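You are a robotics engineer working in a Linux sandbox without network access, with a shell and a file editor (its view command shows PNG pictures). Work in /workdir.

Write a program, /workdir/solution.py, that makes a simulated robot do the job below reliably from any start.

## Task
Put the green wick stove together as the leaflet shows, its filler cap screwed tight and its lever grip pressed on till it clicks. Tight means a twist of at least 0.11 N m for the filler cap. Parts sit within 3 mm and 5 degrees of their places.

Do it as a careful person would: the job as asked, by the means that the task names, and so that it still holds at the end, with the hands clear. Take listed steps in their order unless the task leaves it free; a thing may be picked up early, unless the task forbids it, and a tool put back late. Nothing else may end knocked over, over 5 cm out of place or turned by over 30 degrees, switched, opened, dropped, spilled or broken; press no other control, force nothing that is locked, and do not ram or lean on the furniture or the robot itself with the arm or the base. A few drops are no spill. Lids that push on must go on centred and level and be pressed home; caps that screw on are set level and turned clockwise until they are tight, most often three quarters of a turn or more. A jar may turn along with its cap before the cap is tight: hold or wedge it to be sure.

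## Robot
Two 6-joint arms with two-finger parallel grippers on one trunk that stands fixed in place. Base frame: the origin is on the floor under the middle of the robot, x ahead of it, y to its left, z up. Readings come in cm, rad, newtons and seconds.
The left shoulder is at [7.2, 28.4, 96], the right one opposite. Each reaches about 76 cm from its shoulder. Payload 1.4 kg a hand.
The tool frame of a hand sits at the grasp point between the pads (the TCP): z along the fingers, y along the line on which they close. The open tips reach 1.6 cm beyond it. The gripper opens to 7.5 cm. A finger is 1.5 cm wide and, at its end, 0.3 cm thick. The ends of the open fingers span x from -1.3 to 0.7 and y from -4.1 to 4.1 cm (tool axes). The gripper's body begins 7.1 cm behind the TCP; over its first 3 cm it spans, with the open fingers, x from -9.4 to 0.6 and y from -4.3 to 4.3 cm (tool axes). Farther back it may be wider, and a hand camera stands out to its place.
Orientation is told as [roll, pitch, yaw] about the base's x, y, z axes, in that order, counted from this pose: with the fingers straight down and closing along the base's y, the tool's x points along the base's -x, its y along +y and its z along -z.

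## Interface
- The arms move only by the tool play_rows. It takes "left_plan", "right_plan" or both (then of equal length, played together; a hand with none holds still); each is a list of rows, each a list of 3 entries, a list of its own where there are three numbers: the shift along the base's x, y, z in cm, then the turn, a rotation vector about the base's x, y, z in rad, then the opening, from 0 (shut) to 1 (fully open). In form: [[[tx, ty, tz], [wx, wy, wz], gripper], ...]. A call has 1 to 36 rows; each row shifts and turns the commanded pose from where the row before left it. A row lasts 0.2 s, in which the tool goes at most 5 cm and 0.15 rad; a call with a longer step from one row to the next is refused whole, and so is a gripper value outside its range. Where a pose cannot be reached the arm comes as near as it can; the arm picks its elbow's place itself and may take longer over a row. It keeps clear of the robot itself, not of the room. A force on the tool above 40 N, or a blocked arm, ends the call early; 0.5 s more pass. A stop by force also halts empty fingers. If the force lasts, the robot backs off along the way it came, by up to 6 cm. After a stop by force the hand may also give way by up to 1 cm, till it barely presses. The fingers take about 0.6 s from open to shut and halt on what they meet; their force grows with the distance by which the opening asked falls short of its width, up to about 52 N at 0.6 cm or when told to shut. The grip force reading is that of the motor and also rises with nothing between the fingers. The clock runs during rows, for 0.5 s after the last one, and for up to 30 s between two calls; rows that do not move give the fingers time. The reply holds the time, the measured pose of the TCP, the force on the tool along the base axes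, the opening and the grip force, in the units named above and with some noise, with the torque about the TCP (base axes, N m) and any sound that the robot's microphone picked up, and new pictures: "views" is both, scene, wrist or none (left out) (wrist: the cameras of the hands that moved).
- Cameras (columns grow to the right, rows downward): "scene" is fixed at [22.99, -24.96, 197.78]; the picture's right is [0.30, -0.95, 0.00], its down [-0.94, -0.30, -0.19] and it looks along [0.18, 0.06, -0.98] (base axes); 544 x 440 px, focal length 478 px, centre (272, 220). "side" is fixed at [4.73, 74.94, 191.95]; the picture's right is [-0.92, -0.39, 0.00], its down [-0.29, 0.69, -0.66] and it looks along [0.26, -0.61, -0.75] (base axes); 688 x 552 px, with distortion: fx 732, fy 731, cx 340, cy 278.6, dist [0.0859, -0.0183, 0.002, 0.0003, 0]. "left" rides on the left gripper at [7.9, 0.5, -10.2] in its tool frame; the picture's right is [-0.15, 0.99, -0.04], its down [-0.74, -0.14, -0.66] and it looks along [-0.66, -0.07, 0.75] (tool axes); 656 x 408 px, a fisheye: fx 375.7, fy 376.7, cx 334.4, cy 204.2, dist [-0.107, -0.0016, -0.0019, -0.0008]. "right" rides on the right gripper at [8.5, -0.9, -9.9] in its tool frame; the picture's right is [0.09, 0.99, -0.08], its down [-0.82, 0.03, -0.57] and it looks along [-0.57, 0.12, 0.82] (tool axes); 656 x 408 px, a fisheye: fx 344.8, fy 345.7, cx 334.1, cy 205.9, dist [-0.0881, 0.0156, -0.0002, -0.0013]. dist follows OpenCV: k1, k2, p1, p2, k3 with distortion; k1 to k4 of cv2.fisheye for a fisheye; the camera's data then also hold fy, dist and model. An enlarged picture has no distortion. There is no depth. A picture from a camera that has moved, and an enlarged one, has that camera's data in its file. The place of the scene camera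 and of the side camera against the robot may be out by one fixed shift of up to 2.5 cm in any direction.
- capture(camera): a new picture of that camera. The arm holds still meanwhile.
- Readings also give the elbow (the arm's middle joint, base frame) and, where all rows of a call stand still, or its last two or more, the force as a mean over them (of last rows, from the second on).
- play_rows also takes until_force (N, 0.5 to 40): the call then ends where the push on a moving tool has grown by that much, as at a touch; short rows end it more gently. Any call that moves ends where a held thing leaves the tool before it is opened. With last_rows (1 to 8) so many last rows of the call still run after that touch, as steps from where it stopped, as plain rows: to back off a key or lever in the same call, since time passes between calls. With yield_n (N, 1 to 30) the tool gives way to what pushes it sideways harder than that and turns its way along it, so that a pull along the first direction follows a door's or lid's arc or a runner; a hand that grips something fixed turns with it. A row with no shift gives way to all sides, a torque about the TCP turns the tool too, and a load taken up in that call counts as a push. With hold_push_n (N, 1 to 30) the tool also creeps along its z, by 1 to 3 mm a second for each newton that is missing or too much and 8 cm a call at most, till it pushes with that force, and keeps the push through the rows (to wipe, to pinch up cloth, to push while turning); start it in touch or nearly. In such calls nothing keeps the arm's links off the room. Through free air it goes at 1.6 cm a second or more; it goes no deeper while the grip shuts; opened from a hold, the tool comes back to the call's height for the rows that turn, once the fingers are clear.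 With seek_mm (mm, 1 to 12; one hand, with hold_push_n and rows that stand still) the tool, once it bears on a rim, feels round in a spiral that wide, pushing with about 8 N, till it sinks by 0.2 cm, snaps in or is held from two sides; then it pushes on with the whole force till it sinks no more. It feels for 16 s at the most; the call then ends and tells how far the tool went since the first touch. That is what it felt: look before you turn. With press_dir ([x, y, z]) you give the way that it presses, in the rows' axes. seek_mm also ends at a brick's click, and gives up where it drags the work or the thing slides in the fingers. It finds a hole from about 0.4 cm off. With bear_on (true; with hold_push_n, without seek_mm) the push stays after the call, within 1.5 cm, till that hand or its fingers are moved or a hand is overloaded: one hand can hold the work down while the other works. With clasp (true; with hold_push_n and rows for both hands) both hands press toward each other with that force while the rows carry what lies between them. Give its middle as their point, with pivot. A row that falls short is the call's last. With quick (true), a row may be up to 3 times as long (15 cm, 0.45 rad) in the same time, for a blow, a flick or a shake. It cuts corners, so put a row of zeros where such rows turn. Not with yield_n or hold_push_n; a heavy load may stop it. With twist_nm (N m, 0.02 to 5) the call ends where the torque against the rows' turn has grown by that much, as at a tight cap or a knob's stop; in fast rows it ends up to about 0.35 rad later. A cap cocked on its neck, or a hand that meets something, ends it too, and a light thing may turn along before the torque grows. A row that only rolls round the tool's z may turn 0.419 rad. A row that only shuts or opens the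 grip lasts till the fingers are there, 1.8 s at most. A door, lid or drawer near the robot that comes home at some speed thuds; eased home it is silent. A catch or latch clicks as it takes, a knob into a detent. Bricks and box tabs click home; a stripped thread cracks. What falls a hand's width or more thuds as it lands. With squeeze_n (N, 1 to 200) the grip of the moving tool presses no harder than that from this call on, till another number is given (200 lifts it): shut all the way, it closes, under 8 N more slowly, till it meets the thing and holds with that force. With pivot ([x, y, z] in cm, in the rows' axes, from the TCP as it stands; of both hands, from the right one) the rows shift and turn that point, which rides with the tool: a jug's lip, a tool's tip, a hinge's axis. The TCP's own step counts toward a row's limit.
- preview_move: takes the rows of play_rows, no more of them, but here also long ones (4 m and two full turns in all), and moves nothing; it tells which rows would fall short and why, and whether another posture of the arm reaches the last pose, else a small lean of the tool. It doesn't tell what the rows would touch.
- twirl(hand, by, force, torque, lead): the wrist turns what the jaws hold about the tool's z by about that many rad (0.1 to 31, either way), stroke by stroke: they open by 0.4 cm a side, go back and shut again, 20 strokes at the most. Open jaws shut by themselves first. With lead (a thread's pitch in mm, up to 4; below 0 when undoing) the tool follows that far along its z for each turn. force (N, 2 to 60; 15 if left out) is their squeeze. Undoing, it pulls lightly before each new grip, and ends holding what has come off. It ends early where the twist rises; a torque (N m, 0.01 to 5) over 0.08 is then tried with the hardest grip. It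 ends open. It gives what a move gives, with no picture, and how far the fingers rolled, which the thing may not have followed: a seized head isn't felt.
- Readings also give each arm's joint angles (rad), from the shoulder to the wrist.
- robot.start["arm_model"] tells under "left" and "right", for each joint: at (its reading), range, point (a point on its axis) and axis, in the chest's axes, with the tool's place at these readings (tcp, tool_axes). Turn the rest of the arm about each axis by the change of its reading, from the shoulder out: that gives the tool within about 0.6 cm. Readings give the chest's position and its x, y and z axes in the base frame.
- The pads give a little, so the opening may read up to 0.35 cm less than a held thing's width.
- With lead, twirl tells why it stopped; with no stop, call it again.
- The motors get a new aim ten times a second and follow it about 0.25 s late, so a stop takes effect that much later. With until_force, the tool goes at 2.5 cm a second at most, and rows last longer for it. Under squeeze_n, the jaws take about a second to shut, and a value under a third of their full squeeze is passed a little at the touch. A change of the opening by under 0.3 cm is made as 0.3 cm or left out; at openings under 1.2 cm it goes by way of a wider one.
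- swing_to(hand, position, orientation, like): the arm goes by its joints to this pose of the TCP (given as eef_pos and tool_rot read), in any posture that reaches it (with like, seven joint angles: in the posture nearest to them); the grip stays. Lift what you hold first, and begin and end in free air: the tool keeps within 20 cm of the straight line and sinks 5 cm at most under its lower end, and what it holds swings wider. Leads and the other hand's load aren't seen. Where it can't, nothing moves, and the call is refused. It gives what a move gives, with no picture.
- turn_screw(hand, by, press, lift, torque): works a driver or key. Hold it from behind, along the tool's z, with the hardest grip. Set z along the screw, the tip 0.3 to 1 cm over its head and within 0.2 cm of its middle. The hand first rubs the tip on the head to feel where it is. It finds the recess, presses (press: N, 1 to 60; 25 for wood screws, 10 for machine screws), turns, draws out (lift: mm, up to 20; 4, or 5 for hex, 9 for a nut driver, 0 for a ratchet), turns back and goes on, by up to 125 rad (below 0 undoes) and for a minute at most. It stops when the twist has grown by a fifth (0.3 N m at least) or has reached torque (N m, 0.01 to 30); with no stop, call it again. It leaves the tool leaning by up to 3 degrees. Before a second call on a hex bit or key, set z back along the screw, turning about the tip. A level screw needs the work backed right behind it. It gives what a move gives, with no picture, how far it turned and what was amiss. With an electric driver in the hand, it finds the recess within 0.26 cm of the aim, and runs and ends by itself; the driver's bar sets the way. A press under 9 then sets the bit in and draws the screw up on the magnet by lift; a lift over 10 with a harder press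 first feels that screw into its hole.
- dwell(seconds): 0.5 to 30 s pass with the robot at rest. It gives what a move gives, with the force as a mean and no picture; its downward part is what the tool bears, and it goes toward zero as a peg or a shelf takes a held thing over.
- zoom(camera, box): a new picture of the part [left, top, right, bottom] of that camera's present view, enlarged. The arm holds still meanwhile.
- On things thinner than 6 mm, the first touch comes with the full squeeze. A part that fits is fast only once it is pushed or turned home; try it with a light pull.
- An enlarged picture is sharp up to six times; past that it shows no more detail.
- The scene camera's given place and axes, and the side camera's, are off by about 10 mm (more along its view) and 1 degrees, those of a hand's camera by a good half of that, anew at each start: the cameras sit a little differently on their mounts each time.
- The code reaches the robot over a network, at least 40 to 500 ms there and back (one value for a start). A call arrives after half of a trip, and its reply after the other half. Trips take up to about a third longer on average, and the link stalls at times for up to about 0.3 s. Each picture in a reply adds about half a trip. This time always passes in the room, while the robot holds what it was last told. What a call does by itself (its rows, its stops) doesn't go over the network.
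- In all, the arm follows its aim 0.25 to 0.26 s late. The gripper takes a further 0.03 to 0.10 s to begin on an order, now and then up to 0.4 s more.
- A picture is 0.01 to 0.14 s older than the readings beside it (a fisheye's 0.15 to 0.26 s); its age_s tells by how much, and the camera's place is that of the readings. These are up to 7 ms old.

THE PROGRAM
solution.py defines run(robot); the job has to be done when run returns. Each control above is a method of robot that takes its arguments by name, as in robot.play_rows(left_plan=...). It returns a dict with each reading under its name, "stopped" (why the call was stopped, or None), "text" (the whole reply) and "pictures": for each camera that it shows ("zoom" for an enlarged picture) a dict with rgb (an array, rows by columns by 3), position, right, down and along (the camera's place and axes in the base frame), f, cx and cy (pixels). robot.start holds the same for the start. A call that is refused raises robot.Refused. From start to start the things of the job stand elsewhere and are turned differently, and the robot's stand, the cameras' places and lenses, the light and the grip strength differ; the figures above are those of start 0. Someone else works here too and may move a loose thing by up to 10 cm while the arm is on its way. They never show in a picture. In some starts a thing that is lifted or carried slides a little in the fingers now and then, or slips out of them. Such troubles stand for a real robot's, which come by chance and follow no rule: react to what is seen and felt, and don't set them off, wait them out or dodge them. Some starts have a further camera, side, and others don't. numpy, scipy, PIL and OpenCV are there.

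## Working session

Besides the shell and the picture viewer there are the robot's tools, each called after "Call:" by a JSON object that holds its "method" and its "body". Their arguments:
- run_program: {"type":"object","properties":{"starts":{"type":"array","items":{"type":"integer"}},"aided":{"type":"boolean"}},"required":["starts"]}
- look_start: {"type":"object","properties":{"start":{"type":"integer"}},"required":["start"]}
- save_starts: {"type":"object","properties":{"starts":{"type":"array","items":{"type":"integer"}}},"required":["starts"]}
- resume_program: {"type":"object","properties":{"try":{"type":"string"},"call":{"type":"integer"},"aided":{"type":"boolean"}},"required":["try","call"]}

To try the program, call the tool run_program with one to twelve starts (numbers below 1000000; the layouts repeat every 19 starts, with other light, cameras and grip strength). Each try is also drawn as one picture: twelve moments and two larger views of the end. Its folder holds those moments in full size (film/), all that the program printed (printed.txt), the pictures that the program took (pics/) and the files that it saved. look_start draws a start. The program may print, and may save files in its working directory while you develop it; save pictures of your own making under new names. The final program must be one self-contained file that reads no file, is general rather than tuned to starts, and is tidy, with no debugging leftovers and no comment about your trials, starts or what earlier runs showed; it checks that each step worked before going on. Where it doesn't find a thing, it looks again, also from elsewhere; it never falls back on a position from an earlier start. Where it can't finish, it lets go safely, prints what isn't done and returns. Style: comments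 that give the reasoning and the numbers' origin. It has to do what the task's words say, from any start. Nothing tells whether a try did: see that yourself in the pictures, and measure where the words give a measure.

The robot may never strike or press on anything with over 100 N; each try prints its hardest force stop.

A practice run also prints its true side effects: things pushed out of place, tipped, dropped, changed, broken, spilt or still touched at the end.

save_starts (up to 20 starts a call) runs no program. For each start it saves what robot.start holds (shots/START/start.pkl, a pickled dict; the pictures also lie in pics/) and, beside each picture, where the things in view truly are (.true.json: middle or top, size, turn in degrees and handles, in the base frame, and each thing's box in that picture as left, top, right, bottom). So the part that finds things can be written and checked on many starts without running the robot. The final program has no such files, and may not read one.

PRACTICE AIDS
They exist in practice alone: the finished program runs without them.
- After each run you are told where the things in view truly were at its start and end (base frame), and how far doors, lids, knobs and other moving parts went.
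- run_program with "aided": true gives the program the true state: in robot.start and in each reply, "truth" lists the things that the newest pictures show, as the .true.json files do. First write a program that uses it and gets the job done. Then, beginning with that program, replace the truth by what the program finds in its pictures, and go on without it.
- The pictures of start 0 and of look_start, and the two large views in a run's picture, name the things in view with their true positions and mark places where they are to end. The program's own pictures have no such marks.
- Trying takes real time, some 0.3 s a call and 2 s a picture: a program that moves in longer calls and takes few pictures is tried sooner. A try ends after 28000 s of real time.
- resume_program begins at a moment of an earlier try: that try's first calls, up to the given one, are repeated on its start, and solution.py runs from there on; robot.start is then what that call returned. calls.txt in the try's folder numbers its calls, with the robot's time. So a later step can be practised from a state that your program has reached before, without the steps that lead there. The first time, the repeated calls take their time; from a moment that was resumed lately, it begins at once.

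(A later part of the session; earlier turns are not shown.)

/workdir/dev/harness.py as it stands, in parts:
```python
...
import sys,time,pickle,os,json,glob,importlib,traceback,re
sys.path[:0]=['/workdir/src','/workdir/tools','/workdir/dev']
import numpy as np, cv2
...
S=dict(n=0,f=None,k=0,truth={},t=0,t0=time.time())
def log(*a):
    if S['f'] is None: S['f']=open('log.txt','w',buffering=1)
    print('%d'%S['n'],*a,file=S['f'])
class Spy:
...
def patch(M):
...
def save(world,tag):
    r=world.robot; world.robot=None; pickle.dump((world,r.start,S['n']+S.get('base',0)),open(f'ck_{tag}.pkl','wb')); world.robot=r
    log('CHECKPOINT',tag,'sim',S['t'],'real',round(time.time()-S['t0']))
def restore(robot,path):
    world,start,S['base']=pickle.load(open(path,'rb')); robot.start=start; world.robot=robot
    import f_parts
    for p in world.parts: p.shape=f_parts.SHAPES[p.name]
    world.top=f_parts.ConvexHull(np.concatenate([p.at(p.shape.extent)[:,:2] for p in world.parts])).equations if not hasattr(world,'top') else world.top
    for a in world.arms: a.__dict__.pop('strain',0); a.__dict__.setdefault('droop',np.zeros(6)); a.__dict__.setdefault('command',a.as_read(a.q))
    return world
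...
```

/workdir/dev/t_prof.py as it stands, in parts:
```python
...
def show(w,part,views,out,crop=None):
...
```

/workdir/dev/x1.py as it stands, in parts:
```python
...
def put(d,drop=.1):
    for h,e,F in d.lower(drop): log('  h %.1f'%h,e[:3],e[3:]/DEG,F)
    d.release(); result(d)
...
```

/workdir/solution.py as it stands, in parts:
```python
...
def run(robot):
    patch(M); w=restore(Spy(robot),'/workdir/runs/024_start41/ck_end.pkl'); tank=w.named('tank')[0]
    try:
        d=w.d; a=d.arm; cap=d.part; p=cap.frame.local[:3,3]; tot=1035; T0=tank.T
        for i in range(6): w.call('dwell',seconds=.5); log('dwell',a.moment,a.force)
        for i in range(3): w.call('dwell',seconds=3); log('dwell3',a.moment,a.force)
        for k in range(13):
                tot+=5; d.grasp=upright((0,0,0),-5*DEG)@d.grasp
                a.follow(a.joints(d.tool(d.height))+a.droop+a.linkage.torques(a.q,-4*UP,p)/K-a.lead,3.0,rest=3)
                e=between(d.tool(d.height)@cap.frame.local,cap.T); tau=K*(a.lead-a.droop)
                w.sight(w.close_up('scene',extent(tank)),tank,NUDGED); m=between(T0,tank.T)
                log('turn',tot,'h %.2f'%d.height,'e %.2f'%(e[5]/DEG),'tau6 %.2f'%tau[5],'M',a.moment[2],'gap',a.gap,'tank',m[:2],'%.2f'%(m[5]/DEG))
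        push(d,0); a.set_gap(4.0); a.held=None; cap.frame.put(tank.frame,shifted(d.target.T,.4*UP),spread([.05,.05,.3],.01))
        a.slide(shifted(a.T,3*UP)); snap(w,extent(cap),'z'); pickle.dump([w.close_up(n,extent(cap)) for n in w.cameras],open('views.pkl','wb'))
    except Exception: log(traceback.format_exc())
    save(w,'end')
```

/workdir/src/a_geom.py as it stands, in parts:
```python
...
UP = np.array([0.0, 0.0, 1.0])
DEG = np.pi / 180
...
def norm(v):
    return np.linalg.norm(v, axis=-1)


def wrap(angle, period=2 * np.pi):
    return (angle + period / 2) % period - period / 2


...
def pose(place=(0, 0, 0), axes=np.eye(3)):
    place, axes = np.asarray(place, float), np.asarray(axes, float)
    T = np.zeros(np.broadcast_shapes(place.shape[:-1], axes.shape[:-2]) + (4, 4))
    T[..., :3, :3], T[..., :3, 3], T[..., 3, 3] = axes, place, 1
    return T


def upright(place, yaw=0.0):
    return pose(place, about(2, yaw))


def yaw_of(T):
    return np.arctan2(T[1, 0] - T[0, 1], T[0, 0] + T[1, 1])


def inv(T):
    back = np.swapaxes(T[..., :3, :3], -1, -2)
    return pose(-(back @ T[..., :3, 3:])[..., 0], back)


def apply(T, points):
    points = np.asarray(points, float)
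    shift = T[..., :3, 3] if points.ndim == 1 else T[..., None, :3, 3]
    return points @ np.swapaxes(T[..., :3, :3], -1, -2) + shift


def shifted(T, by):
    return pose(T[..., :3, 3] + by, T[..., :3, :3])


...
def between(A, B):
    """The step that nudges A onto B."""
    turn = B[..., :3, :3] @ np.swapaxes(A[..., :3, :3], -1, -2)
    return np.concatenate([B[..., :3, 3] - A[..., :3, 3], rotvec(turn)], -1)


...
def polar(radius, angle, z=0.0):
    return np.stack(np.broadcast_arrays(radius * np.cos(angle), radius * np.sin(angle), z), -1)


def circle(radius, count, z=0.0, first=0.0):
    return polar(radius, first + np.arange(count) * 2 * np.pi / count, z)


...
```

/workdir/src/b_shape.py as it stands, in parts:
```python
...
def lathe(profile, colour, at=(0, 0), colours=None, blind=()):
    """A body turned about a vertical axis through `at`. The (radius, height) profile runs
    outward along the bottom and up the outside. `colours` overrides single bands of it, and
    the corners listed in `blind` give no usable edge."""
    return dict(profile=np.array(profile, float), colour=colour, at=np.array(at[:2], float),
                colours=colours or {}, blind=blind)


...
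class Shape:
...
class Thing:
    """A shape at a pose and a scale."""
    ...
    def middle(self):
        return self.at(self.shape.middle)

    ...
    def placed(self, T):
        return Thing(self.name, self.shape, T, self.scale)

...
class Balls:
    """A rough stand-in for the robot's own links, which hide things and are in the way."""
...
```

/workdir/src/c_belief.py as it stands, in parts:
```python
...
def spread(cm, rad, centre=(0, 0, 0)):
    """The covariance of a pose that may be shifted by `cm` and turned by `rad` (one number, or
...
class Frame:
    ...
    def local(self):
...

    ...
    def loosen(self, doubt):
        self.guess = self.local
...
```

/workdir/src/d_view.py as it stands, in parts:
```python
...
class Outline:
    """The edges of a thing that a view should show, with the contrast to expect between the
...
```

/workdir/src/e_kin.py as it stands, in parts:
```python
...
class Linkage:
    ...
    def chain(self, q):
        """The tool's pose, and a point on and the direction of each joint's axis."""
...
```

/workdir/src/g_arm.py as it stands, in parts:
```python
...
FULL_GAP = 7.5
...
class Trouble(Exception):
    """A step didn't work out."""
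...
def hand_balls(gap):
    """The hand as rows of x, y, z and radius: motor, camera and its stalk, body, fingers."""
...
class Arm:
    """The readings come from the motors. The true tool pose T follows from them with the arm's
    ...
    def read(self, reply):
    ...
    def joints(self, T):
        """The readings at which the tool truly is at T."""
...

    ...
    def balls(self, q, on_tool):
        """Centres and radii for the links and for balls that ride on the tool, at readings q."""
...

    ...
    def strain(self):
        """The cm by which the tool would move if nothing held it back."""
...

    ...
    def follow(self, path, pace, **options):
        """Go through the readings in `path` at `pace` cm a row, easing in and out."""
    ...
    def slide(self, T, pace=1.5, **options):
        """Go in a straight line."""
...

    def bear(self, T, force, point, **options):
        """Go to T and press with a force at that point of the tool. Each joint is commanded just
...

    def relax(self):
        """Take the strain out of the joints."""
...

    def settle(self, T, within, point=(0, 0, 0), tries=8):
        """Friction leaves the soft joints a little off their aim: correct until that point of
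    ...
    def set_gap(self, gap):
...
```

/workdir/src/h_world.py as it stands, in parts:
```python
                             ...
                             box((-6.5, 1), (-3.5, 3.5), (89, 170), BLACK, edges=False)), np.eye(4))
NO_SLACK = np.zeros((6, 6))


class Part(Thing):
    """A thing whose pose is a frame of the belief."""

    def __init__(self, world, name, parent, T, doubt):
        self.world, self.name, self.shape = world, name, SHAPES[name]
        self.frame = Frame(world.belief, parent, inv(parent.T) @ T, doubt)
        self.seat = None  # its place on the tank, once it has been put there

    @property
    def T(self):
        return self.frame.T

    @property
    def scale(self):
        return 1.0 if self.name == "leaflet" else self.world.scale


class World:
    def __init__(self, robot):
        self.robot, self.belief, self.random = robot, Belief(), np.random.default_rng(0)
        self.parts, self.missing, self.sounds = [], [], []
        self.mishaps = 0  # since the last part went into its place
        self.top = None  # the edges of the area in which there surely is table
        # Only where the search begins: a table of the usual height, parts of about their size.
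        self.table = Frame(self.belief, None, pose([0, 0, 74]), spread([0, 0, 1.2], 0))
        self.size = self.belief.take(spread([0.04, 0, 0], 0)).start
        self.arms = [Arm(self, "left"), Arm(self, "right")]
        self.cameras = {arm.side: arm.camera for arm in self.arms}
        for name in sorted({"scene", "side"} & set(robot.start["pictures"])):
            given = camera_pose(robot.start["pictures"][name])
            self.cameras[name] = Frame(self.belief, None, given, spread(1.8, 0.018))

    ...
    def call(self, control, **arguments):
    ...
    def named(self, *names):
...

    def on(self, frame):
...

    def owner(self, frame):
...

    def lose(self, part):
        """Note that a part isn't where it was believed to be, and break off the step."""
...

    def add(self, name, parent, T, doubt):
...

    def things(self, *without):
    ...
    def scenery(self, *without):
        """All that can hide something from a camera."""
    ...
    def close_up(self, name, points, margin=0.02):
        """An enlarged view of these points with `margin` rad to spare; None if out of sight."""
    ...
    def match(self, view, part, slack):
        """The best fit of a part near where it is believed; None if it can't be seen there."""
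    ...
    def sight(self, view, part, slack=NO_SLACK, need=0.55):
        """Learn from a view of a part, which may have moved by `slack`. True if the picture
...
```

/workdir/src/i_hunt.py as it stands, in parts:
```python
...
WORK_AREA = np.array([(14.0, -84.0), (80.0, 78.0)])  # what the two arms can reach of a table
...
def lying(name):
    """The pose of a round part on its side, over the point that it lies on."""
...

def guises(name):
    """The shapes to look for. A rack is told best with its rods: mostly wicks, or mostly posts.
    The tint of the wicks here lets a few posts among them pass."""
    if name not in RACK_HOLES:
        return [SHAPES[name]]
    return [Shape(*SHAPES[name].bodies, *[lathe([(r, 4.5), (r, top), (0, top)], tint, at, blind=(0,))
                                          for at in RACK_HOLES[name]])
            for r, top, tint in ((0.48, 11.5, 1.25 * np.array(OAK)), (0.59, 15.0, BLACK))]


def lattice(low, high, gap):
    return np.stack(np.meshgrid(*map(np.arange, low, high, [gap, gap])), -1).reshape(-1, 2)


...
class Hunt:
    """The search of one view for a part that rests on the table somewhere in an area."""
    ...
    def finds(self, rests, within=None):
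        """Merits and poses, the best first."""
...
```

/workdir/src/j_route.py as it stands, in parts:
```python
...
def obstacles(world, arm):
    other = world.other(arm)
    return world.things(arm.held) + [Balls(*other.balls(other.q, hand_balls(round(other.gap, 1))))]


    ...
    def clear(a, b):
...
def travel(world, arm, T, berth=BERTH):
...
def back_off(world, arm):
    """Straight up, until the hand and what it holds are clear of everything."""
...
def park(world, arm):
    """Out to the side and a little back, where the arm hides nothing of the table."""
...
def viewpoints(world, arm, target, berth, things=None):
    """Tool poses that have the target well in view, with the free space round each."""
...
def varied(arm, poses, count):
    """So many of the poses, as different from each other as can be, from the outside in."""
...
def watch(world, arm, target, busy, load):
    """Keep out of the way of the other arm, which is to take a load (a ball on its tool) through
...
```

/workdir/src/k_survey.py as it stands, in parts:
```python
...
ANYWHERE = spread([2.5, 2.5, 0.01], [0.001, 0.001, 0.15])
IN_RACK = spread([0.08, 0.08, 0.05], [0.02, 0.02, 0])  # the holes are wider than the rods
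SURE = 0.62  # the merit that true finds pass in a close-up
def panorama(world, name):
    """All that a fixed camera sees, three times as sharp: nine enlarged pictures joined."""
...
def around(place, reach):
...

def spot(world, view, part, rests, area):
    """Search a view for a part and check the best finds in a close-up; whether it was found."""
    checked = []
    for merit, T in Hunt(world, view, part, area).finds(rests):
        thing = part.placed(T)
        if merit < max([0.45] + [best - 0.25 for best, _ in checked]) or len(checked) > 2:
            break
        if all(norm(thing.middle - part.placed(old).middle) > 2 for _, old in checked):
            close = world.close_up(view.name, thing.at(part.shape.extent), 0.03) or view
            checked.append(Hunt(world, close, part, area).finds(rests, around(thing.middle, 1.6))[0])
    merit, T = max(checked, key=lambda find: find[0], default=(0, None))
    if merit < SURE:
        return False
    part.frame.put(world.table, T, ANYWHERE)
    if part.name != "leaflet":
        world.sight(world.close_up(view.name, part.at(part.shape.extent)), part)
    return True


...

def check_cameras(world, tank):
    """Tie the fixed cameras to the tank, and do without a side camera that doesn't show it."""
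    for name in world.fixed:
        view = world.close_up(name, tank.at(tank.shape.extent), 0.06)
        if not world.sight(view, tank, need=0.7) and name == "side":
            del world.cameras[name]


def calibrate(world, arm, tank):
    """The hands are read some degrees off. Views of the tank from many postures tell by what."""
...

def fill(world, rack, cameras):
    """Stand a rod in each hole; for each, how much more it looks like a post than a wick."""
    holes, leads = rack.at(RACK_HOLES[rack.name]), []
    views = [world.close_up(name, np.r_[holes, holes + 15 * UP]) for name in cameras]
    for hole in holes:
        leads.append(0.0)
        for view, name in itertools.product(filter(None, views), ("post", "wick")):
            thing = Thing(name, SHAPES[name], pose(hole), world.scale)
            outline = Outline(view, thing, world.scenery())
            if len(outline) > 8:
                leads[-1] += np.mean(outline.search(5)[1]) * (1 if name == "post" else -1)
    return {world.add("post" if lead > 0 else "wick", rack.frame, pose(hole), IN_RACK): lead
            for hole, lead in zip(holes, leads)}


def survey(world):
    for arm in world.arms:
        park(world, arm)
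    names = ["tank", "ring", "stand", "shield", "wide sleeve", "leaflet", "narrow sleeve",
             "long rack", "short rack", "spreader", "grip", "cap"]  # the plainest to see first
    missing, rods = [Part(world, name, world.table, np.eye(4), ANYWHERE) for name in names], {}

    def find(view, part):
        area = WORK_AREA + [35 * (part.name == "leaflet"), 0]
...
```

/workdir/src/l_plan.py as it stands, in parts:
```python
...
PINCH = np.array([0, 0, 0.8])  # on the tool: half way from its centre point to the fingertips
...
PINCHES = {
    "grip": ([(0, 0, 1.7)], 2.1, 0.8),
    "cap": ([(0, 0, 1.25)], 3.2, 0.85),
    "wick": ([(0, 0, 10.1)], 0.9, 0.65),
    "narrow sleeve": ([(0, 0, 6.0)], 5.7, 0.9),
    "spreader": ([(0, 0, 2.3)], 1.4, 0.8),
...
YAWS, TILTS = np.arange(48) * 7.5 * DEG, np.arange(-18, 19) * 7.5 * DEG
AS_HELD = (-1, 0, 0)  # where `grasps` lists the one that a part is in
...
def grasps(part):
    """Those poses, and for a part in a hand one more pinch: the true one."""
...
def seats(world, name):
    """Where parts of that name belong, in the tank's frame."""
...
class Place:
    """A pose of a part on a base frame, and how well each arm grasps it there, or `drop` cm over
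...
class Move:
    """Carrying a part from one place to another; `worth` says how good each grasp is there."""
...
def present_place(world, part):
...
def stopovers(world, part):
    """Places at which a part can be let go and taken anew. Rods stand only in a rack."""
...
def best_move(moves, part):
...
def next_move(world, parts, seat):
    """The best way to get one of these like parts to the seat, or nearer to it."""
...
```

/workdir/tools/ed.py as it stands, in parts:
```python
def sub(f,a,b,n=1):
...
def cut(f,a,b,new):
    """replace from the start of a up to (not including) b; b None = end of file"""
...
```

```bash
cd /workdir && python - <<'E'
import sys; sys.path.insert(0,'tools')
from ed import *
f='src/h_world.py'
sub(f,'''    @property
    def tank(self):
        return self.named("tank")[0]

''','')
sub(f,'''        self.parts, self.missing, self.sounds = [], [], []
''','''        self.parts, self.missing, self.tank, self.sounds = [], [], None, []
''')
sub(f,'''NO_SLACK = np.zeros((6, 6))
''','''NO_SLACK = np.zeros((6, 6))
NUDGED = spread([0.5, 0.5, 0.01], [0.001, 0.001, 0.05])  # what a touch may do to a standing thing


def extent(*things):
    return np.concatenate([thing.at(thing.shape.extent) for thing in things])
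''')
open(f,'a').write('''
    def look(self, slacks, points=None, cameras=None):
        """Look at parts, each of which may have moved by its slack, with the nearest camera first.
        For each of them: whether most cameras bear it out, or None if none sees its place."""
        points = extent(*slacks) if points is None else points
        votes = {part: [] for part in slacks}
        for name in sorted(cameras or self.cameras,
                           key=lambda name: norm(self.cameras[name].T[:3, 3] - points.mean(0))):
            view = self.close_up(name, points)
            for part, slack in slacks.items():
                verdict = self.sight(view, part, slack / 9 ** sum(votes[part]))
                votes[part] += [] if verdict is None else [verdict]
        return [2 * sum(cast) >= len(cast) if cast else None for cast in votes.values()]
'''.replace('sum(cast) >= len(cast) if cast else None for cast in','sum(ayes) >= len(ayes) if ayes else None for ayes in'))

f='src/i_hunt.py'
cut(f,'def guises(name)','def lattice','''def rests(name):
    """The ways in which a part may rest on the table, the usual one first."""
    ways = [np.eye(4)] + [lying(name)] * (name in ROLLERS)
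    return ways[::-1] if name in ("grip", *RODS) else ways


def guises(part, riders):
    """The shapes to look for: the part with what stands on it. A rack whose rods aren't known yet
    has mostly wicks or mostly posts; the tint of the wicks here lets a few posts pass."""
    loads = [[dict(body, at=apply(rider.frame.local, [*body["at"], 0])[:2] / part.scale,
                   profile=body["profile"] + [0, rider.frame.local[2, 3] / part.scale])
              for rider in riders for body in rider.shape.bodies[:1]]]
    if part.name in RACK_HOLES and not part.known:
        loads = [[lathe([(r, 4.5), (r, top), (0, top)], tint, at, blind=(0,))
                  for at in RACK_HOLES[part.name]]
                 for r, top, tint in ((0.48, 11.5, 1.25 * np.array(OAK)), (0.59, 15.0, BLACK))]
    return [Shape(*part.shape.bodies, *load) for load in loads]


''')
sub('src/h_world.py','''        self.seat = None  # its place on the tank, once it has been put there
''','''        self.known = False  # whether it has ever been found
        self.seat = None  # its place on the tank, once it is well in it
''')
sub('src/j_route.py','''    other = world.other(arm)
    return world.things(arm.held) + [Balls(*other.balls(other.q, hand_balls(round(other.gap, 1))))]
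''','''    """All things, the other arm, and a wide berth round where a missing thing was last."""
    other = world.other(arm)
    astray = [Balls(np.array([[*part.middle[:2], world.level]]), np.array([part.radius + 6]))
              for part in world.missing if part.known]
    return [*world.things(arm.held), *astray,
            Balls(*other.balls(other.q, hand_balls(round(other.gap, 1))))]
''')

f='src/k_survey.py'
cut(f,'def spot(world','def check_cameras','''def spot(world, view, part, ways, area):
    """Search a view for a part and check the best finds in a close-up: merit and pose."""
    checked = [(0.0, pose([0, 0, 0]))]
    for merit, T in Hunt(world, view, part, area).finds(ways):
        thing = part.placed(T)
        if merit < max([0.45] + [best - 0.25 for best, _ in checked]) or len(checked) > 3:
            break
        if all(norm(thing.middle - part.placed(old).middle) > 2 for _, old in checked):
            close = world.close_up(view.name, extent(thing), 0.03) or view
            checked.append(Hunt(world, close, part, area).finds(ways, around(thing.middle, 1.6))[0])
    return max(checked, key=lambda found: found[0])


def find(world, view, part, ways, area):
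    """Look for a part on the table; if it isn't found, its believed place stays."""
    old, riders = part.T, world.on(part.frame)
    shapes = guises(part, riders)
    world.parts = [other for other in world.parts if other not in riders]
    for part.shape in shapes:
        merit, T = spot(world, view, part, ways, area)
        if merit >= SURE:
            break
    part.shape = SHAPES[part.name]
    world.parts += riders
    part.frame.put(world.table, *((T, ANYWHERE) if merit >= SURE else (old, NUDGED)))
    if merit >= SURE and part.name != "leaflet":
        world.look({part: NO_SLACK}, cameras=[view.name])
    return merit >= SURE


def sweep(world):
    """Views of the table from the hands' cameras, for what the fixed ones don't show."""
    for arm in world.arms:
        for y in np.arange(WORK_AREA[0, 1] + 10, WORK_AREA[1, 1], 25):
            if abs(y - arm.linkage.foot[1, 3]) > 45:
                continue
            target = np.array([WORK_AREA[:, 0].mean(), y, world.level])
            for T in varied(arm, viewpoints(world, arm, target, 6)[0], 2):
                travel(world, arm, T, 5)
                yield world.close_up(arm.side, target + circle(24, 8))
        park(world, arm)


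def panoramas(world):
    return (panorama(world, name) for name in ("scene", "side") if name in world.fixed)


''')
cut(f,'def survey(world)',None,'''def wanted(world):
    """The leaflet is only something to keep clear of; the rest is needed."""
    return [part for part in world.missing if part.name != "leaflet"]


def search(world, views, any_way=False):
    """Go through views until nothing is missing: resting in its usual way, or in any."""
    for view in filter(None, views) if wanted(world) else ():
        for part in list(world.missing):
            area = WORK_AREA + [35 * (part.name == "leaflet"), 0]
            if not find(world, view, part, rests(part.name)[:None if any_way else 1], area):
                continue
            world.missing.remove(part)
            world.parts.append(part)
            if part.name in RACK_HOLES and not part.known:
                fill(world, part, sorted({view.name, *world.fixed}))
            if part is world.tank and not part.known:
                check_cameras(world, part)
            part.known = True
        if not wanted(world):
            return world.missing.clear()


def survey(world):
    for arm in world.arms:
        park(world, arm)
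    names = ["tank", "ring", "stand", "shield", "wide sleeve", "leaflet", "narrow sleeve",
             "long rack", "short rack", "spreader", "grip", "cap"]  # the plainest to see first
    world.missing = [Part(world, name, world.table, np.eye(4), ANYWHERE) for name in names]
    world.tank = world.missing[0]
    search(world, panoramas(world))
    search(world, itertools.takewhile(lambda _: world.tank in world.missing, sweep(world))
           if world.tank in world.missing else ())
    if world.tank in world.missing:
        raise Trouble("the tank is nowhere to be seen")
    for arm in world.arms:
        calibrate(world, arm, world.tank)
    search(world, sweep(world), any_way=True)
    world.top = ConvexHull(extent(*world.parts)[:, :2]).equations


def take_stock(world):
    """Someone may have moved a thing: see if all is in its place, and look round for what isn't."""
    parts = [part for part in world.on(world.table) if part.name != "leaflet"]
    overview = world.close_up("scene", extent(*parts))
    for part in parts:
        fit = world.match(overview, part, NO_SLACK)
        if fit and fit.support < 0.55 and world.look({part: NUDGED}, None, world.fixed)[0] is False:
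            near = part.middle + circle(part.radius + 13, 8)
            ways = [T for T in rests(part.name) if abs(T[2, 2] - part.T[2, 2]) < 0.5]
            for view in filter(None, (world.close_up(name, near) for name in world.fixed)):
                if find(world, view, part, ways, around(part.middle, 13)):
                    break
''')
cut(f,'def fill(world','def wanted','''def fill(world, rack, cameras):
    """Stand a rod in each hole. The three that look the most like posts are taken for them."""
    holes, leads = rack.at(RACK_HOLES[rack.name]), []
    views = [world.close_up(name, np.r_[holes, holes + 15 * UP]) for name in cameras]
    for hole in holes:
        leads.append(0.0)
        for view, name in itertools.product(filter(None, views), RODS):
            thing = Thing(name, SHAPES[name], pose(hole), world.scale)
            outline = Outline(view, thing, world.scenery())
            if len(outline) > 8:
                leads[-1] += np.mean(outline.search(5)[1]) * (1 if name == "post" else -1)
    for hole, lead in zip(holes, leads):
        rod = world.add("wick", rack.frame, pose(hole), IN_RACK)
        rod.known, rod.like_post = True, lead
    for rank, rod in enumerate(sorted(world.named(*RODS), key=lambda rod: -rod.like_post)):
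        rod.name = "post" if rank < len(SOCKETS) else "wick"
        rod.shape = SHAPES[rod.name]


''')
sub('src/h_world.py','''        self.known = False  # whether it has ever been found
''','''        self.known = False  # whether it has ever been found
        self.like_post = 0.0  # for a rod: by how much a post suits its picture better than a wick
''')
sub(f,'tank.at(tank.shape.extent)','extent(tank)',0)
E
cat > src/m_handle.py <<'E'
from l_plan import *

# ---------------------------------------------------------------------------
# Taking a part and setting it down
# ---------------------------------------------------------------------------

HANGING = spread([0.3, 0.3, 0.7], 0.04)  # what lifting a tight rod may do to its rack


def respun(name, T, like):
    """The pose T of a part, turned within its symmetry so as to be nearest to another pose."""
    spin = yaw_of(inv(T) @ like)
    if name in SYMMETRY:
        spin -= wrap(spin, 2 * np.pi / SYMMETRY[name])
    return T @ upright((0, 0, 0), spin)


def misfit(part, T):
    """How far a part is from a pose, as a share of the 3 mm and 5 degrees that the task allows.
    Heights count for less: a part that is down is down, and it's the shapes that are off."""
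    aim = part.placed(respun(part.name, T, part.T))
    return max(norm((part.middle - aim.middle) * [1, 1, 0.6]) / 0.3,
               norm(between(aim.T, part.T)[3:]) / (5 * DEG))


def in_hand(arm, size):
    """How a held part may have slid and turned between the pads, which fix it across them."""
    return spread(size * np.array([0.4, 0.1, 0.4]), size * np.array([0.05, 0.12, 0.05]),
                  PINCH - arm.held.frame.local[:3, 3])


def holds(arm, part):
    """The jaws read about 1 mm under a part's width, and up to 3.5 mm."""
    return arm.gap > 0.12 and abs(arm.gap + 0.1 - PINCHES[part.name][1] * part.scale) < 0.4


def take_hold(arm, part, tool):
    arm.settle(tool, 0.08, PINCH, tries=6)
    arm.droop, held = arm.lead, inv(arm.T) @ part.T
    arm.set_gap(0)
    if not holds(arm, part):
        arm.set_gap(0)  # the gripper is late at times
    if not holds(arm, part):
        raise Trouble(f"the jaws missed the {part.name}")
    arm.held = part
    part.frame.put(arm, arm.T @ held, NO_SLACK)
    part.frame.loosen(spread([0.08, 0.15, 0.08], 0.03, PINCH - held[:3, 3]))


def draw_out(world, arm, rack):
    """Lift a rod out of its rack. A post may sit so tight that the rack comes along: then it is
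    held just clear of the table, until the rack has slid off it by its own weight."""
    rod, start = arm.held, arm.T
    rise = 0.9 if rod.name == "post" else HOLE_DEPTH + 2
    try:
        for _ in range(45):  # that takes about 15 minutes
            tool = shifted(start, (arm.T[2, 3] - start[2, 3] + rise) * UP)
            arm.slide(tool, 1.0)
            if rod.name == "post" and tool[2, 3] - arm.T[2, 3] > 0.3:
                arm.slide(tool, 1.0)
            if not world.look({rack: HANGING, rod: in_hand(arm, 0.5)})[0] and rod.name == "post":
                raise Trouble("it can't be seen whether the post has come out of its rack")
            hang = extent(rack)[:, 2].min() - world.level
            if rack.own(rod.T[:3, 3])[2] > 5.7:
                return
            for _ in range(2 * int(hang > 0.3)):
                world.call("dwell", seconds=30)
            rise = max(0.9 - hang, 0) if hang > 0.15 else 1.5
        raise Trouble("the post doesn't come out of its rack")
    except Trouble:
        if holds(arm, rod) and rack.own(rod.T[:3, 3])[2] < 4.5:
            arm.slide(start, 0.7)
            let_go(world, arm, rack.frame, rod.T, 2.5)
        raise


def let_go(world, arm, base, T, gap):
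    part, arm.held = arm.held, None
    part.frame.put(base, T, spread([0.08, 0.08, 0.12], 0.012))
    arm.set_gap(gap)
    return part


def pick(world, move):
    arm, part, source = move.arm, move.part, move.source
    grasp, planned, rack = source.grasp(move.index), part.T, world.owner(source.base)
    arm.opening = source.gap
    travel(world, arm, shifted(planned @ grasp, 4.5 * UP))
    slacks = {rack: NUDGED, part: IN_RACK} if rack else {part: NUDGED}
    if world.look(slacks)[0] is False:
        world.lose(rack or part)
    tool = respun(part.name, part.T, planned) @ grasp
    if norm(between(planned @ grasp, tool)[:3]) > 1.2:
        raise Trouble(f"the {part.name} has moved")
    tips = hand_balls(source.gap)
    lowest = np.min(apply(tool, tips[:, :3])[:, 2] - tips[:, 3])
    tool = shifted(tool, max(world.level + 0.1 - lowest, 0) * UP)
    arm.settle(shifted(tool, 2.8 * UP), 0.2, PINCH)
    arm.slide(shifted(tool, 0.4 * UP), 1.0)
    take_hold(arm, part, tool)
    if rack and rack is not world.tank:
        draw_out(world, arm, rack)
    else:
        arm.slide(shifted(arm.T, (source.depth + 2) * UP))


class Delivery:
    """Bringing a held part down on a place."""

    def __init__(self, world, arm, target):
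        self.world, self.arm, self.part, self.target = world, arm, arm.held, target
        self.base, self.index = world.owner(target.base), (world.arms.index(arm), *AS_HELD)
        self.grasp, self.aside = None, np.zeros(3)

    def tool(self, height):
        """The tool's pose that has the part so high over its place."""
        held, T = self.part.frame.local, self.target.T
        T = respun(self.part.name, T, T @ self.grasp @ held)
        return shifted(T, self.aside + height * UP) @ inv(held)

    @property
    def height(self):
        return self.part.T[2, 3] - self.target.T[2, 3]

    @property
    def foot(self):
        return self.part.frame.local[:3, 3]

    def look(self, slack):
        """Look at the part and at what it goes on; whether the part is where it should be."""
        part, base = self.part, self.base
        points = np.r_[extent(part), self.target.T[:3, 3] + circle(6, 8, min(self.target.depth, 9))]
        verdicts = self.world.look({base: NUDGED, part: slack} if base else {part: slack}, points)
        if base and verdicts[0] is False:
            self.world.lose(base)
        return verdicts[-1] is not False

    def check(self):
        """Look how the part is held now, as it may slide; gives how far that moved the aim."""
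        before = self.tool(0)
        if not (self.look(in_hand(self.arm, 1)) or self.look(in_hand(self.arm, 3))):
            raise Trouble(f"it can't be seen how the {self.part.name} sits in the hand")
        return norm(between(before, self.tool(0)) * [1, 1, 1, 4, 4, 4])

    def approach(self):
        for _ in range(4):
            old = self.target
            self.target = Place(self.world, self.part, old.base, old.local, old.drop)
            if self.target.serves[self.index] <= 0:
                break
            self.grasp = self.target.grasp(self.index)
            travel(self.world, self.arm, self.tool(self.target.depth + 2.5))
            if self.check() < 1.0:
                return
        raise Trouble(f"the {self.part.name} can't be set down as it is held")

    def align(self, height):
        for _ in range(3):
            self.arm.settle(self.tool(height + 0.8), 0.15, self.foot)
            if self.check() < 0.3:
                break
        self.arm.settle(self.tool(height + 0.35), 0.05, self.foot)
        self.arm.droop = self.arm.lead

    def sink(self, start, end):
        """Lower the part, the first bit by itself; False if something stops it. Friction makes
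        the arm lag by up to 0.6 cm, so twice that much strain means a touch (of some 5 N)."""
        for height in np.linspace(max(start - 0.6, end), end, int((start - end) / 2.5) + 2):
            self.arm.slide(self.tool(height), 0.7)
            while self.height > height + 0.3:
                if self.arm.strain[2] < -1.3:
                    self.arm.relax()
                    return False
                self.arm.slide(self.tool(height), 0.7)
        return True

    def lower(self, end):
        """Down to that height, with a look and a fresh aim before each narrow passage. The two
        big sleeves have theirs on the burner plate."""
        gates = [self.target.depth] + [0.8] * int(self.target.depth > 9.5 * self.part.scale)
        for gate, stop in zip(gates, [gate + 1.0 for gate in gates[1:]] + [end]):
            for turn in range(5):
                self.aside = polar(0.15 * (turn > 1), 2.1 * turn)  # feel round if it doesn't go in
                self.align(gate)
                if self.sink(gate, stop):
                    break
            else:
                raise Trouble(f"the {self.part.name} doesn't go in")

    def fit(self):
        """Bring the part home and see that it is there before it is let go."""
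        end = self.target.drop + (0.3 if self.part.name == "wick" else 0.1)
        for turn in range(3):
            self.lower(end)
            self.arm.settle(self.tool(end), 0.06, self.foot, tries=3)
            self.check()
            if misfit(self.part, shifted(self.target.T, end * UP)) < 0.7 + 0.3 * turn:
                return
            self.arm.slide(self.tool(self.target.depth + 0.8))
        raise Trouble(f"the {self.part.name} doesn't sit right")

    def release(self):
        part, target = self.part, self.target
        rest = respun(part.name, target.T, part.T)
        rest[:2, 3] = part.T[:2, 3]
        let_go(self.world, self.arm, target.base, rest, target.gap)
        self.arm.slide(shifted(self.arm.T, 4.5 * UP))
        if not self.look(spread([0.4, 0.4, 0.3], 0.05)):
            self.world.lose(part)

    def run(self):
        self.approach()
        self.fit()
        self.release()
        if self.target.is_seat:
            self.part.seat = self.target.local


class Pressing(Delivery):
    """The grip slides down its pin freely until it is 3 mm from home."""

    def fit(self):
        arm, sounds = self.arm, self.world.sounds
        sounds.clear()
        self.lower(0.5)
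        # The pin is outside the tank's foot. A push that leans inward doesn't tip the tank.
        way = -UP - 0.1 * self.base.T[:3, 0]
        for force in range(3, 36, 3):  # push fits take up to about 25 N
            arm.bear(self.tool(self.height), force * way, self.foot, rest=2)
            clicked = any("snap" in sound or "click" in sound for sound in sounds)
            if clicked:
                break
        for share in (0.6, 0.3, 0):
            arm.bear(self.tool(self.height), share * force * way, self.foot)
        if not clicked:
            raise Trouble("the grip doesn't click")


class Screwing(Delivery):
    """The cap takes nearly three turns. The neck is mostly too far for a hand that points
    straight down, so the tilted hand is led round it, stroke by stroke."""

    TIGHT = 0.25  # N m over the free run: twice what is asked, and 8 times the reading's noise
    PUSH = 4.0  # N: makes the thread catch, and keeps the tank from turning along

    def headings(self, heading, step):
        """The headings that the hand can go through from this one on, that way round."""
        free = self.target.free[self.index[:3]]
        onward = (heading + step * np.arange(1, 20)) % len(YAWS)
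        return list(itertools.takewhile(lambda next_: free[next_] > 0.6 * free.max(), onward))

    def regrip(self, heading):
        """Let go, swing back and take hold again, at the height that the cap has come to."""
        arm, cap, target = self.arm, self.part, self.target
        arm.bear(self.tool(self.height), 0 * UP, self.foot)
        rest = shifted(target.T, max(self.height, 0) * UP)
        let_go(self.world, arm, target.base, rest, target.gap)
        back = [heading] + self.headings(heading, 1)
        arm.follow(arm.joints(rest @ target.grasps[-1, 0, back]), 4.0)
        if not self.look(spread([0.15, 0.15, 0.3], 0.04)):
            self.world.lose(cap)
        self.grasp = target.grasps[-1, 0, back[-1]]
        take_hold(arm, cap, shifted(target.T, self.height * UP) @ self.grasp)
        return back[-1]

    def fit(self):
        arm, heading, twists = self.arm, self.target.heading(self.index), []
        self.lower(self.target.depth)
        while len(twists) < 6 * len(YAWS):
            stroke = self.headings(heading, -1)
            for heading in stroke or [heading]:
                self.grasp = self.target.grasps[-1, 0, heading]
                arm.bear(self.tool(self.height), -self.PUSH * UP, self.foot)
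                twists.append(arm.moment[2])
                if twists[-1] - np.median(twists) > self.TIGHT and self.height < 0.35:
                    return arm.bear(self.tool(self.height), 0 * UP, self.foot)
            heading = self.regrip(heading)
        raise Trouble("the cap doesn't get tight")
E
cat > src/n_job.py <<'E'
from m_handle import *

# ---------------------------------------------------------------------------
# The job
# ---------------------------------------------------------------------------

STEPS = ("grip", "cap", "wick", "narrow sleeve", "spreader", "wide sleeve", "shield", "post",
         "ring", "stand")  # as the leaflet numbers them
PATIENCE = 8  # mishaps with one part, after which it is given up


def carry(world, move):
    arm, part, source, target = move.arm, move.part, move.source, move.target
    grasp = target.grasp(move.index)
    busy = [arm.T, source.T @ source.grasp(move.index), shifted(target.T @ grasp, target.depth * UP)]
    load = [*apply(inv(grasp), part.shape.middle * part.scale), part.radius]
    watch(world, world.other(arm), target.T[:3, 3] + (target.depth + 2) * UP, busy, load)
    if not arm.held:
        pick(world, move)
    kinds = {"grip": Pressing, "cap": Screwing} if target.is_seat else {}
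    kinds.get(part.name, Delivery)(world, arm, target).run()


def open_seats(world, name):
    """The farthest first, so that the hand needn't reach over what is already in."""
    taken = [part.seat for part in world.named(name) if part.seat is not None]
    free = [seat for seat in seats(world, name)
            if all(norm(seat[:2, 3] - other[:2, 3]) > 1 for other in taken)]
    return sorted(free, key=lambda seat: -(world.tank.T @ seat)[0, 3])


def set_aside(world, arm):
    source = present_place(world, arm.held)
    moves = [Move(world, source, stop, stop.serves) for stop in stopovers(world, arm.held)]
    carry(world, best_move(moves, arm.held))


def advance(world, name):
    """Make one move toward having all parts of that name in place."""
    for arm in world.arms:
        if arm.held and arm.held.name != name:
            set_aside(world, arm)
    take_stock(world)
    loose = sorted((part for part in world.named(name) if part.seat is None),
                   key=lambda part: part.T[0, 3])
    if not loose:
        raise Trouble(f"the {name} is nowhere to be seen")
    begun = [part for part in loose if part.frame.parent in (*world.arms, world.tank.frame)]
    free = open_seats(world, name)
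    if begun and begun[0].frame.parent is world.tank.frame:  # it didn't sit well: once more
        free.sort(key=lambda seat: norm(seat[:3, 3] - begun[0].frame.local[:3, 3]))
    move = next_move(world, begun[:1] or loose, free[0])
    carry(world, move)
    if move.target.is_seat:
        inspect(world, move.part)
        world.mishaps = 0
    else:
        world.mishaps += 0.5  # so that detours can't go on for ever


def inspect(world, part):
    """A part that lies loose in its seat is taken up again if it isn't well within the limits."""
    if part.name not in ("grip", "cap") and misfit(part, world.tank.T @ part.seat) > 0.75:
        part.seat = None
        raise Trouble(f"the {part.name} doesn't sit well")


def get_clear(world):
    """After a mishap: find out what the hands hold, and take them up and away."""
    for arm in world.arms:
        if arm.held and not holds(arm, arm.held):
            part, arm.held = arm.held, None
            with contextlib.suppress(Trouble):
                world.lose(part)
        with contextlib.suppress(Trouble):
            arm.relax()
            if not arm.held and arm.opening == 0:
                arm.set_gap(min(arm.gap + 1, FULL_GAP))
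            back_off(world, arm)
    for arm in sorted(world.arms, key=lambda arm: -arm.outward * arm.T[1, 3]) * 2:
        with contextlib.suppress(Trouble):
            park(world, arm)


def assemble(world):
    for name in STEPS:
        while open_seats(world, name):
            try:
                if world.mishaps:
                    search(world, itertools.chain(panoramas(world), sweep(world)), any_way=True)
                advance(world, name)
            except Trouble as trouble:
                print(f"{name}: {trouble}")
                world.mishaps += 1
                get_clear(world)
            if world.mishaps >= PATIENCE:
                raise Trouble(f"the {name} can't be put in")


def run(robot):
    world = World(robot)
    try:
        survey(world)
        assemble(world)
        print("The stove is put together.")
    except Trouble as trouble:
        undone = [name for name in STEPS if not world.tank or open_seats(world, name)]
        print(f"Stopped: {trouble}. Not done: {', '.join(undone)}.")
        for arm in world.arms:
            if arm.held:
                with contextlib.suppress(Trouble):
                    set_aside(world, arm)
    get_clear(world)
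E
sed -i '1i import contextlib' src/a_geom.py
cat > tools/build.py <<'E'
"""Concatenate src/*.py into one file."""
import glob,re,sys
head=open('/workdir/src/HEAD.txt').read()
parts=[re.sub(r'^from [a-z]_\w+ import \*\n+','',open(f).read()).strip('\n') for f in sorted(glob.glob('/workdir/src/[a-z]_*.py'))]
out=sys.argv[1] if len(sys.argv)>1 else '/workdir/solution.py'
open(out,'w').write(head+'\n\n\n'.join(parts)+'\n')
E
cat > src/HEAD.txt <<'E'
"""Puts the wick stove together.

Every part has a measured shape, whose edges are fitted to enlarged pictures. One Kalman filter
takes in all fits and so knows the parts' poses as well as the errors of the cameras and arms.
For each step a grasp is chosen that serves both where the part is and where it belongs, if need
be by way of a stop on the table. One arm carries, the other watches from the side, and the part
is looked at before it is taken, before it goes in, before it is let go and after.
"""
E
python - <<'E'
import sys; sys.path.insert(0,'/workdir/tools')
from ed import *
f='/workdir/dev/harness.py'
sub(f,'''    return world
def report''','''    D=world.__dict__
    for k,v in dict(random=np.random.default_rng(0),missing=[],sounds=[],mishaps=0).items(): D.setdefault(k,v)
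    if 'tank' not in D: world.tank=world.named('tank')[0]
    for p in world.parts: p.__dict__.setdefault('known',True)
    return world
def report''')
open(f,'a').write('''
def patch2(M):
    """log the job's steps and keep a checkpoint before each move"""
    import k_survey,m_handle,l_plan,j_route
    carry,inspect,get_clear,spot,survey,advance=M.carry,M.inspect,M.get_clear,k_survey.spot,M.survey,M.advance
    def advance2(w,name): save(w,str(S['n']+S.get('base',0))); advance(w,name)
    def carry2(w,m):
        log('=====',m.part.name,m.arm.side,'q %.2f'%m.value,'pinch',m.index[1],'tilt',round(M.TILTS[m.index[2]]/M.DEG),m.part.T[:3,3],m.target.T[:3,3],'SEAT' if m.target.is_seat else 'stop','cpu',round(time.process_time())); carry(w,m)
    def inspect2(w,p):
        e=M.between(M.respun(p.name,p.seat,p.frame.local),p.frame.local); log('RESULT',p.name,'%.2f'%M.misfit(p,w.tank.T@p.seat),e[:3],e[3:]/M.DEG); inspect(w,p)
    def get_clear2(w):
        if sys.exc_info()[0]: log('TROUBLE',sys.exc_info()[1],'@',' '.join('%s:%d'%(f.name,f.lineno) for f in traceback.extract_tb(sys.exc_info()[2])[3:]),'gaps',[a.gap for a in w.arms]); save(w,'t%d'%(S['n']+S.get('base',0)))
        get_clear(w)
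    def spot2(w,v,p,*a): r=spot(w,v,p,*a); log('SPOT',v.name,p.name,'%.2f'%r[0],r[1][:3,3],'up %.1f'%r[1][2,2]); return r
    def survey2(w): survey(w); report(w); log('rods',sorted(round(float(p.like_post),2) for p in w.named('wick','post'))); save(w,'survey')
    M.carry,M.inspect,M.get_clear,k_survey.spot,M.survey,M.advance=carry2,inspect2,get_clear2,spot2,survey2,advance2
    D=M.Delivery; check,sink,bear,hold=D.check,D.sink,M.Arm.bear,m_handle.take_hold
    def check2(s): r=check(s); log('  check %.2f h %.2f gap %.2f'%(r,s.height,s.arm.gap)); return r
    def sink2(s,*a): r=sink(s,*a); log('  sink',r if r else 'BLOCKED','h %.2f'%s.height,s.arm.force); return r
    def bear2(s,T,F,p,**k): bear(s,T,F,p,**k); log('  bear %.0f z %.2f'%(F[2],s.T[2,3]),s.force,'Mz',s.moment[2])
    def hold2(a,p,T): hold(a,p,T); log('  hold',p.name,a.gap)
    D.check,D.sink,M.Arm.bear,m_handle.take_hold=check2,sink2,bear2,hold2
def full(robot,ck=None,steps=None,before=None):
    import n_job as M
    patch(M); patch2(M); robot=Spy(robot)
    if steps: M.STEPS=steps
    if ck:
        w=restore(robot,'/workdir/runs/'+ck); M.World=lambda r: w; M.survey=before or (lambda w: None)
    try: M.run(robot)
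    except Exception: log('CRASH',traceback.format_exc()); print('CRASH')
    log('END sim',S['t'],'real',round(time.time()-S['t0']),'cpu',round(time.process_time()))
''')
E
cat > dev/t_plan.py <<'E'
from harness import *
from n_job import *
class R: pass
for d in sys.argv[1:]:
    w=restore(R(),d+'/ck_survey.pkl'); tank=w.tank; out=[]; t0=time.time()
    for name in STEPS:
      while open_seats(w,name):
        s=name[:4]+':'
        for hop in range(5):
            free=open_seats(w,name)
            todo=sorted([p for p in w.named(name) if p.seat is None],key=lambda p:p.T[0,3])
            try: m=next_move(w,todo,free[0])
            except Trouble: s+='FAIL(%.2f,%.2f)'%(present_place(w,todo[0]).serves.max(),Place(w,todo[0],tank.frame,free[0]).serves.max()); todo[0].frame.put(tank.frame,tank.T@free[0],NO_SLACK); todo[0].seat=free[0]; break
            s+=('' if m.part.name==name else '['+m.part.name+']')+'%s%.0f%s/%.2f>'%(m.arm.side[0],TILTS[m.index[2]]/DEG,'D'*int(m.target.drop),m.value)
            m.part.frame.put(m.target.base,m.target.T,NO_SLACK)
            if m.target.base is tank.frame: m.part.seat=m.target.local; break
        out.append(s[:-1])
    print(d[-8:],'%ds'%(time.time()-t0),' '.join(out).replace('wick:','').replace('post:',''),flush=True)
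E
python dev/t_plan.py runs/011_start38 runs/011_start42 runs/012_start44 2>&1 | cut -c1-400
```

```text
_start38 18s grip:r-82/0.65>r60/1.08 cap:r22/1.14 r60/1.04 r60/1.04 r60/1.04 r60/1.04 r60/1.04 r60/1.04 r60/1.04 r60/1.04 narr:l45/1.11 spre:r22/1.17 wide:r30/0.70 shie:r38/0.61 r38/1.13 r22/1.17 r22/1.17 ring:r22/1.11 stan:r0/0.48
_start42 18s grip:r68/0.97 cap:r22/1.14 r60/1.04 r60/1.04 r60/1.04 r60/1.04 r60/1.04 r60/1.04 r60/1.04 r60/1.04 narr:r45/1.10 spre:l0/0.67>r38/1.11 wide:r45/0.67 shie:r52/0.59 r60/0.75 r30/1.15 r38/1.13 ring:l30/0.65>r38/1.09 stan:r45/0.41
_start44 12s grip:r60/0.95 cap:r22/1.15 r52/1.05 r52/1.05 r52/1.05 r52/1.05 r52/1.05 r52/1.05 r52/1.05 r52/1.05 narr:l60/0.92 spre:l0/0.66>r38/1.10 wide:r52/0.69 shie:r52/0.56 r68/0.56 r38/1.14 r38/1.13 ring:l45/0.56>r38/1.08 stan:r45/0.52
```

```bash
cd /workdir
cat > tools/dev.py <<'E'
import sys
open('/workdir/solution.py','w').write('''import sys,os; sys.path.insert(0,'/workdir/dev')
from harness import *
def run(robot):
    full(robot,*%s.get(int(os.getcwd().split('start')[-1]),()))
'''%(sys.argv[1] if len(sys.argv)>1 else '{}'))
E
python tools/dev.py '{43:("021_start43/ck_end.pkl",("stand",)),39:("011_start39/ck_survey.pkl",("grip","cap"))}'
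```

```text
(no output)
```

Call:
{"method": "resume_program", "body": {"try": "021_start43", "call": 218}}

```text
start 43: the program ran to its end; ended at 518 s after 40 calls; force stops 0; side effects: none; picture: runs/026_start43/film.png
truly, at the start (base frame, cm): stove tank middle [53.8, 11.6, 78.3], turned -85.0 degrees; stove wick middle [45.0, -32.0, 79.2], turned 81.0 degrees; stove wick middle [44.1, -28.6, 79.2], turned 80.0 degrees; stove wick middle [43.3, -25.1, 79.2], turned -158.0 degrees; stove wick middle [42.4, -21.7, 79.2], turned 31.0 degrees; stove wick middle [41.2, -33.0, 79.2], turned 0.0 degrees; stove wick middle [40.3, -29.6, 79.2], turned 18.0 degrees; stove wick middle [39.4, -26.1, 79.2], turned -27.0 degrees; stove wick middle [38.5, -22.7, 79.2], turned -14.0 degrees; narrow burner sleeve middle [59.7, 51.8, 77.2], turned -49.0 degrees; wide burner sleeve middle [35.5, -10.8, 77.7], turned -118.0 degrees; heat shield middle [65.6, -11.4, 78.2], turned -94.0 degrees; flame spreader middle [42.5, 52.9, 74.6], turned 121.0 degrees; stove post middle [36.7, 28.4, 81.0], turned 110.0 degrees; stove post middle [37.5, 32.8, 81.0], turned 92.0 degrees; stove post middle [38.4, 37.2, 81.0], turned -143.0 degrees
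truly, at the end (base frame, cm): stove tank middle [53.8, 11.6, 78.3], turned -85.0 degrees; stove wick middle [45.0, -32.0, 79.2], turned 81.0 degrees; stove wick middle [44.1, -28.6, 79.2], turned 80.0 degrees; stove wick middle [43.3, -25.1, 79.2], turned -158.0 degrees; stove wick middle [42.4, -21.7, 79.2], turned 31.0 degrees; stove wick middle [41.2, -33.0, 79.2], turned 0.0 degrees; stove wick middle [40.3, -29.6, 79.2], turned 18.0 degrees; stove wick middle [39.4, -26.1, 79.2], turned -27.0 degrees; stove wick middle [38.5, -22.7, 79.2], turned -14.0 degrees; narrow burner sleeve middle [59.7, 51.8, 77.2], turned -49.0 degrees; wide burner sleeve middle [35.5, -10.8, 77.7], turned -118.0 degrees; heat shield middle [65.6, -11.4, 78.2], turned -94.0 degrees; flame spreader middle [42.5, 52.9, 74.6], turned 121.0 degrees; stove post middle [63.4, 10.8, 85.8], turned 17.0 degrees; stove top ring middle [54.0, 10.0, 93.0], turned -85.0 degrees; pan support middle [53.8, 10.0, 94.7], turned -175.0 degrees
stand: the left arm has no free way
The stove is put together.
```

Call:
{"method": "resume_program", "body": {"try": "011_start39", "call": 82}}

```text
start 39: the program ran to its end; ended at 1662 s after 635 calls; force stops 0; side effects: stove wick block on the floor; stove wick1 on the floor; stove wick2 on the floor; stove wick3 on the floor; stove wick4 on the floor; stove wick5 on the floor; picture: runs/027_start39/film.png
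truly, at the start (base frame, cm): stove tank middle [41.6, -11.1, 78.1], turned -92.0 degrees; stove wick middle [32.6, -39.5, 79.1], turned 136.0 degrees; stove wick middle [36.5, -39.2, 79.1], turned -54.0 degrees; stove wick middle [33.2, -46.5, 79.1], turned -145.0 degrees; stove wick middle [33.5, -50.0, 79.1], turned 92.0 degrees; stove wick middle [36.8, -42.7, 79.1], turned 40.0 degrees; stove wick middle [24.8, 8.8, 79.1], turned -19.0 degrees; stove wick middle [37.1, -46.2, 79.1], turned 49.0 degrees; stove wick middle [37.4, -49.6, 79.1], turned 82.0 degrees; narrow burner sleeve middle [28.7, 33.5, 77.0], turned -155.0 degrees; wide burner sleeve middle [27.8, -31.2, 77.5], turned -90.0 degrees; heat shield middle [52.6, -38.2, 78.0], turned 30.0 degrees; flame spreader middle [25.6, 20.9, 74.6], turned 161.0 degrees; stove post middle [32.9, -43.0, 80.8], turned -121.0 degrees; stove post middle [24.8, 4.5, 80.8], turned -83.0 degrees; stove post middle [24.9, 0.1, 80.8], turned 101.0 degrees
truly, at the end (base frame, cm): stove tank middle [27.5, -4.0, 78.1], turned 40.0 degrees; stove wick middle [14.6, -63.4, -0.4], turned 52.0 degrees; stove wick middle [12.7, -40.8, -0.4], turned 72.0 degrees; stove wick middle [8.3, -67.5, -0.4], turned -132.0 degrees; stove wick middle [-2.0, -63.4, -0.4], turned -129.0 degrees; stove wick middle [3.1, -52.8, -0.4], turned 25.0 degrees; stove wick middle [21.0, 11.9, 79.1], turned -20.0 degrees; stove wick middle [0.6, -53.7, -0.4], turned 23.0 degrees; stove wick middle [-0.7, -58.7, -0.4], turned -175.0 degrees; narrow burner sleeve middle [28.7, 33.5, 77.0], turned -155.0 degrees; wide burner sleeve middle [20.8, -28.4, 77.5], turned -170.0 degrees; heat shield middle [54.8, -41.4, 78.0], turned 42.0 degrees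; flame spreader middle [25.6, 20.9, 74.6], turned 161.0 degrees; stove post middle [-7.9, -39.4, 6.8], turned -170.0 degrees; stove post middle [19.1, 8.6, 80.8], turned -113.0 degrees; stove post middle [16.6, 4.9, 80.8], turned 79.0 degrees
cap: the right arm fell short
cap: the tank isn't where it was
cap: it can't be seen how the cap sits in the hand
cap: the cap isn't where it was
cap: the cap is nowhere to be seen
cap: the cap is nowhere to be seen
cap: the left arm fell short
cap: the cap isn't where it was
Stopped: the cap can't be put in. Not done: cap.
```

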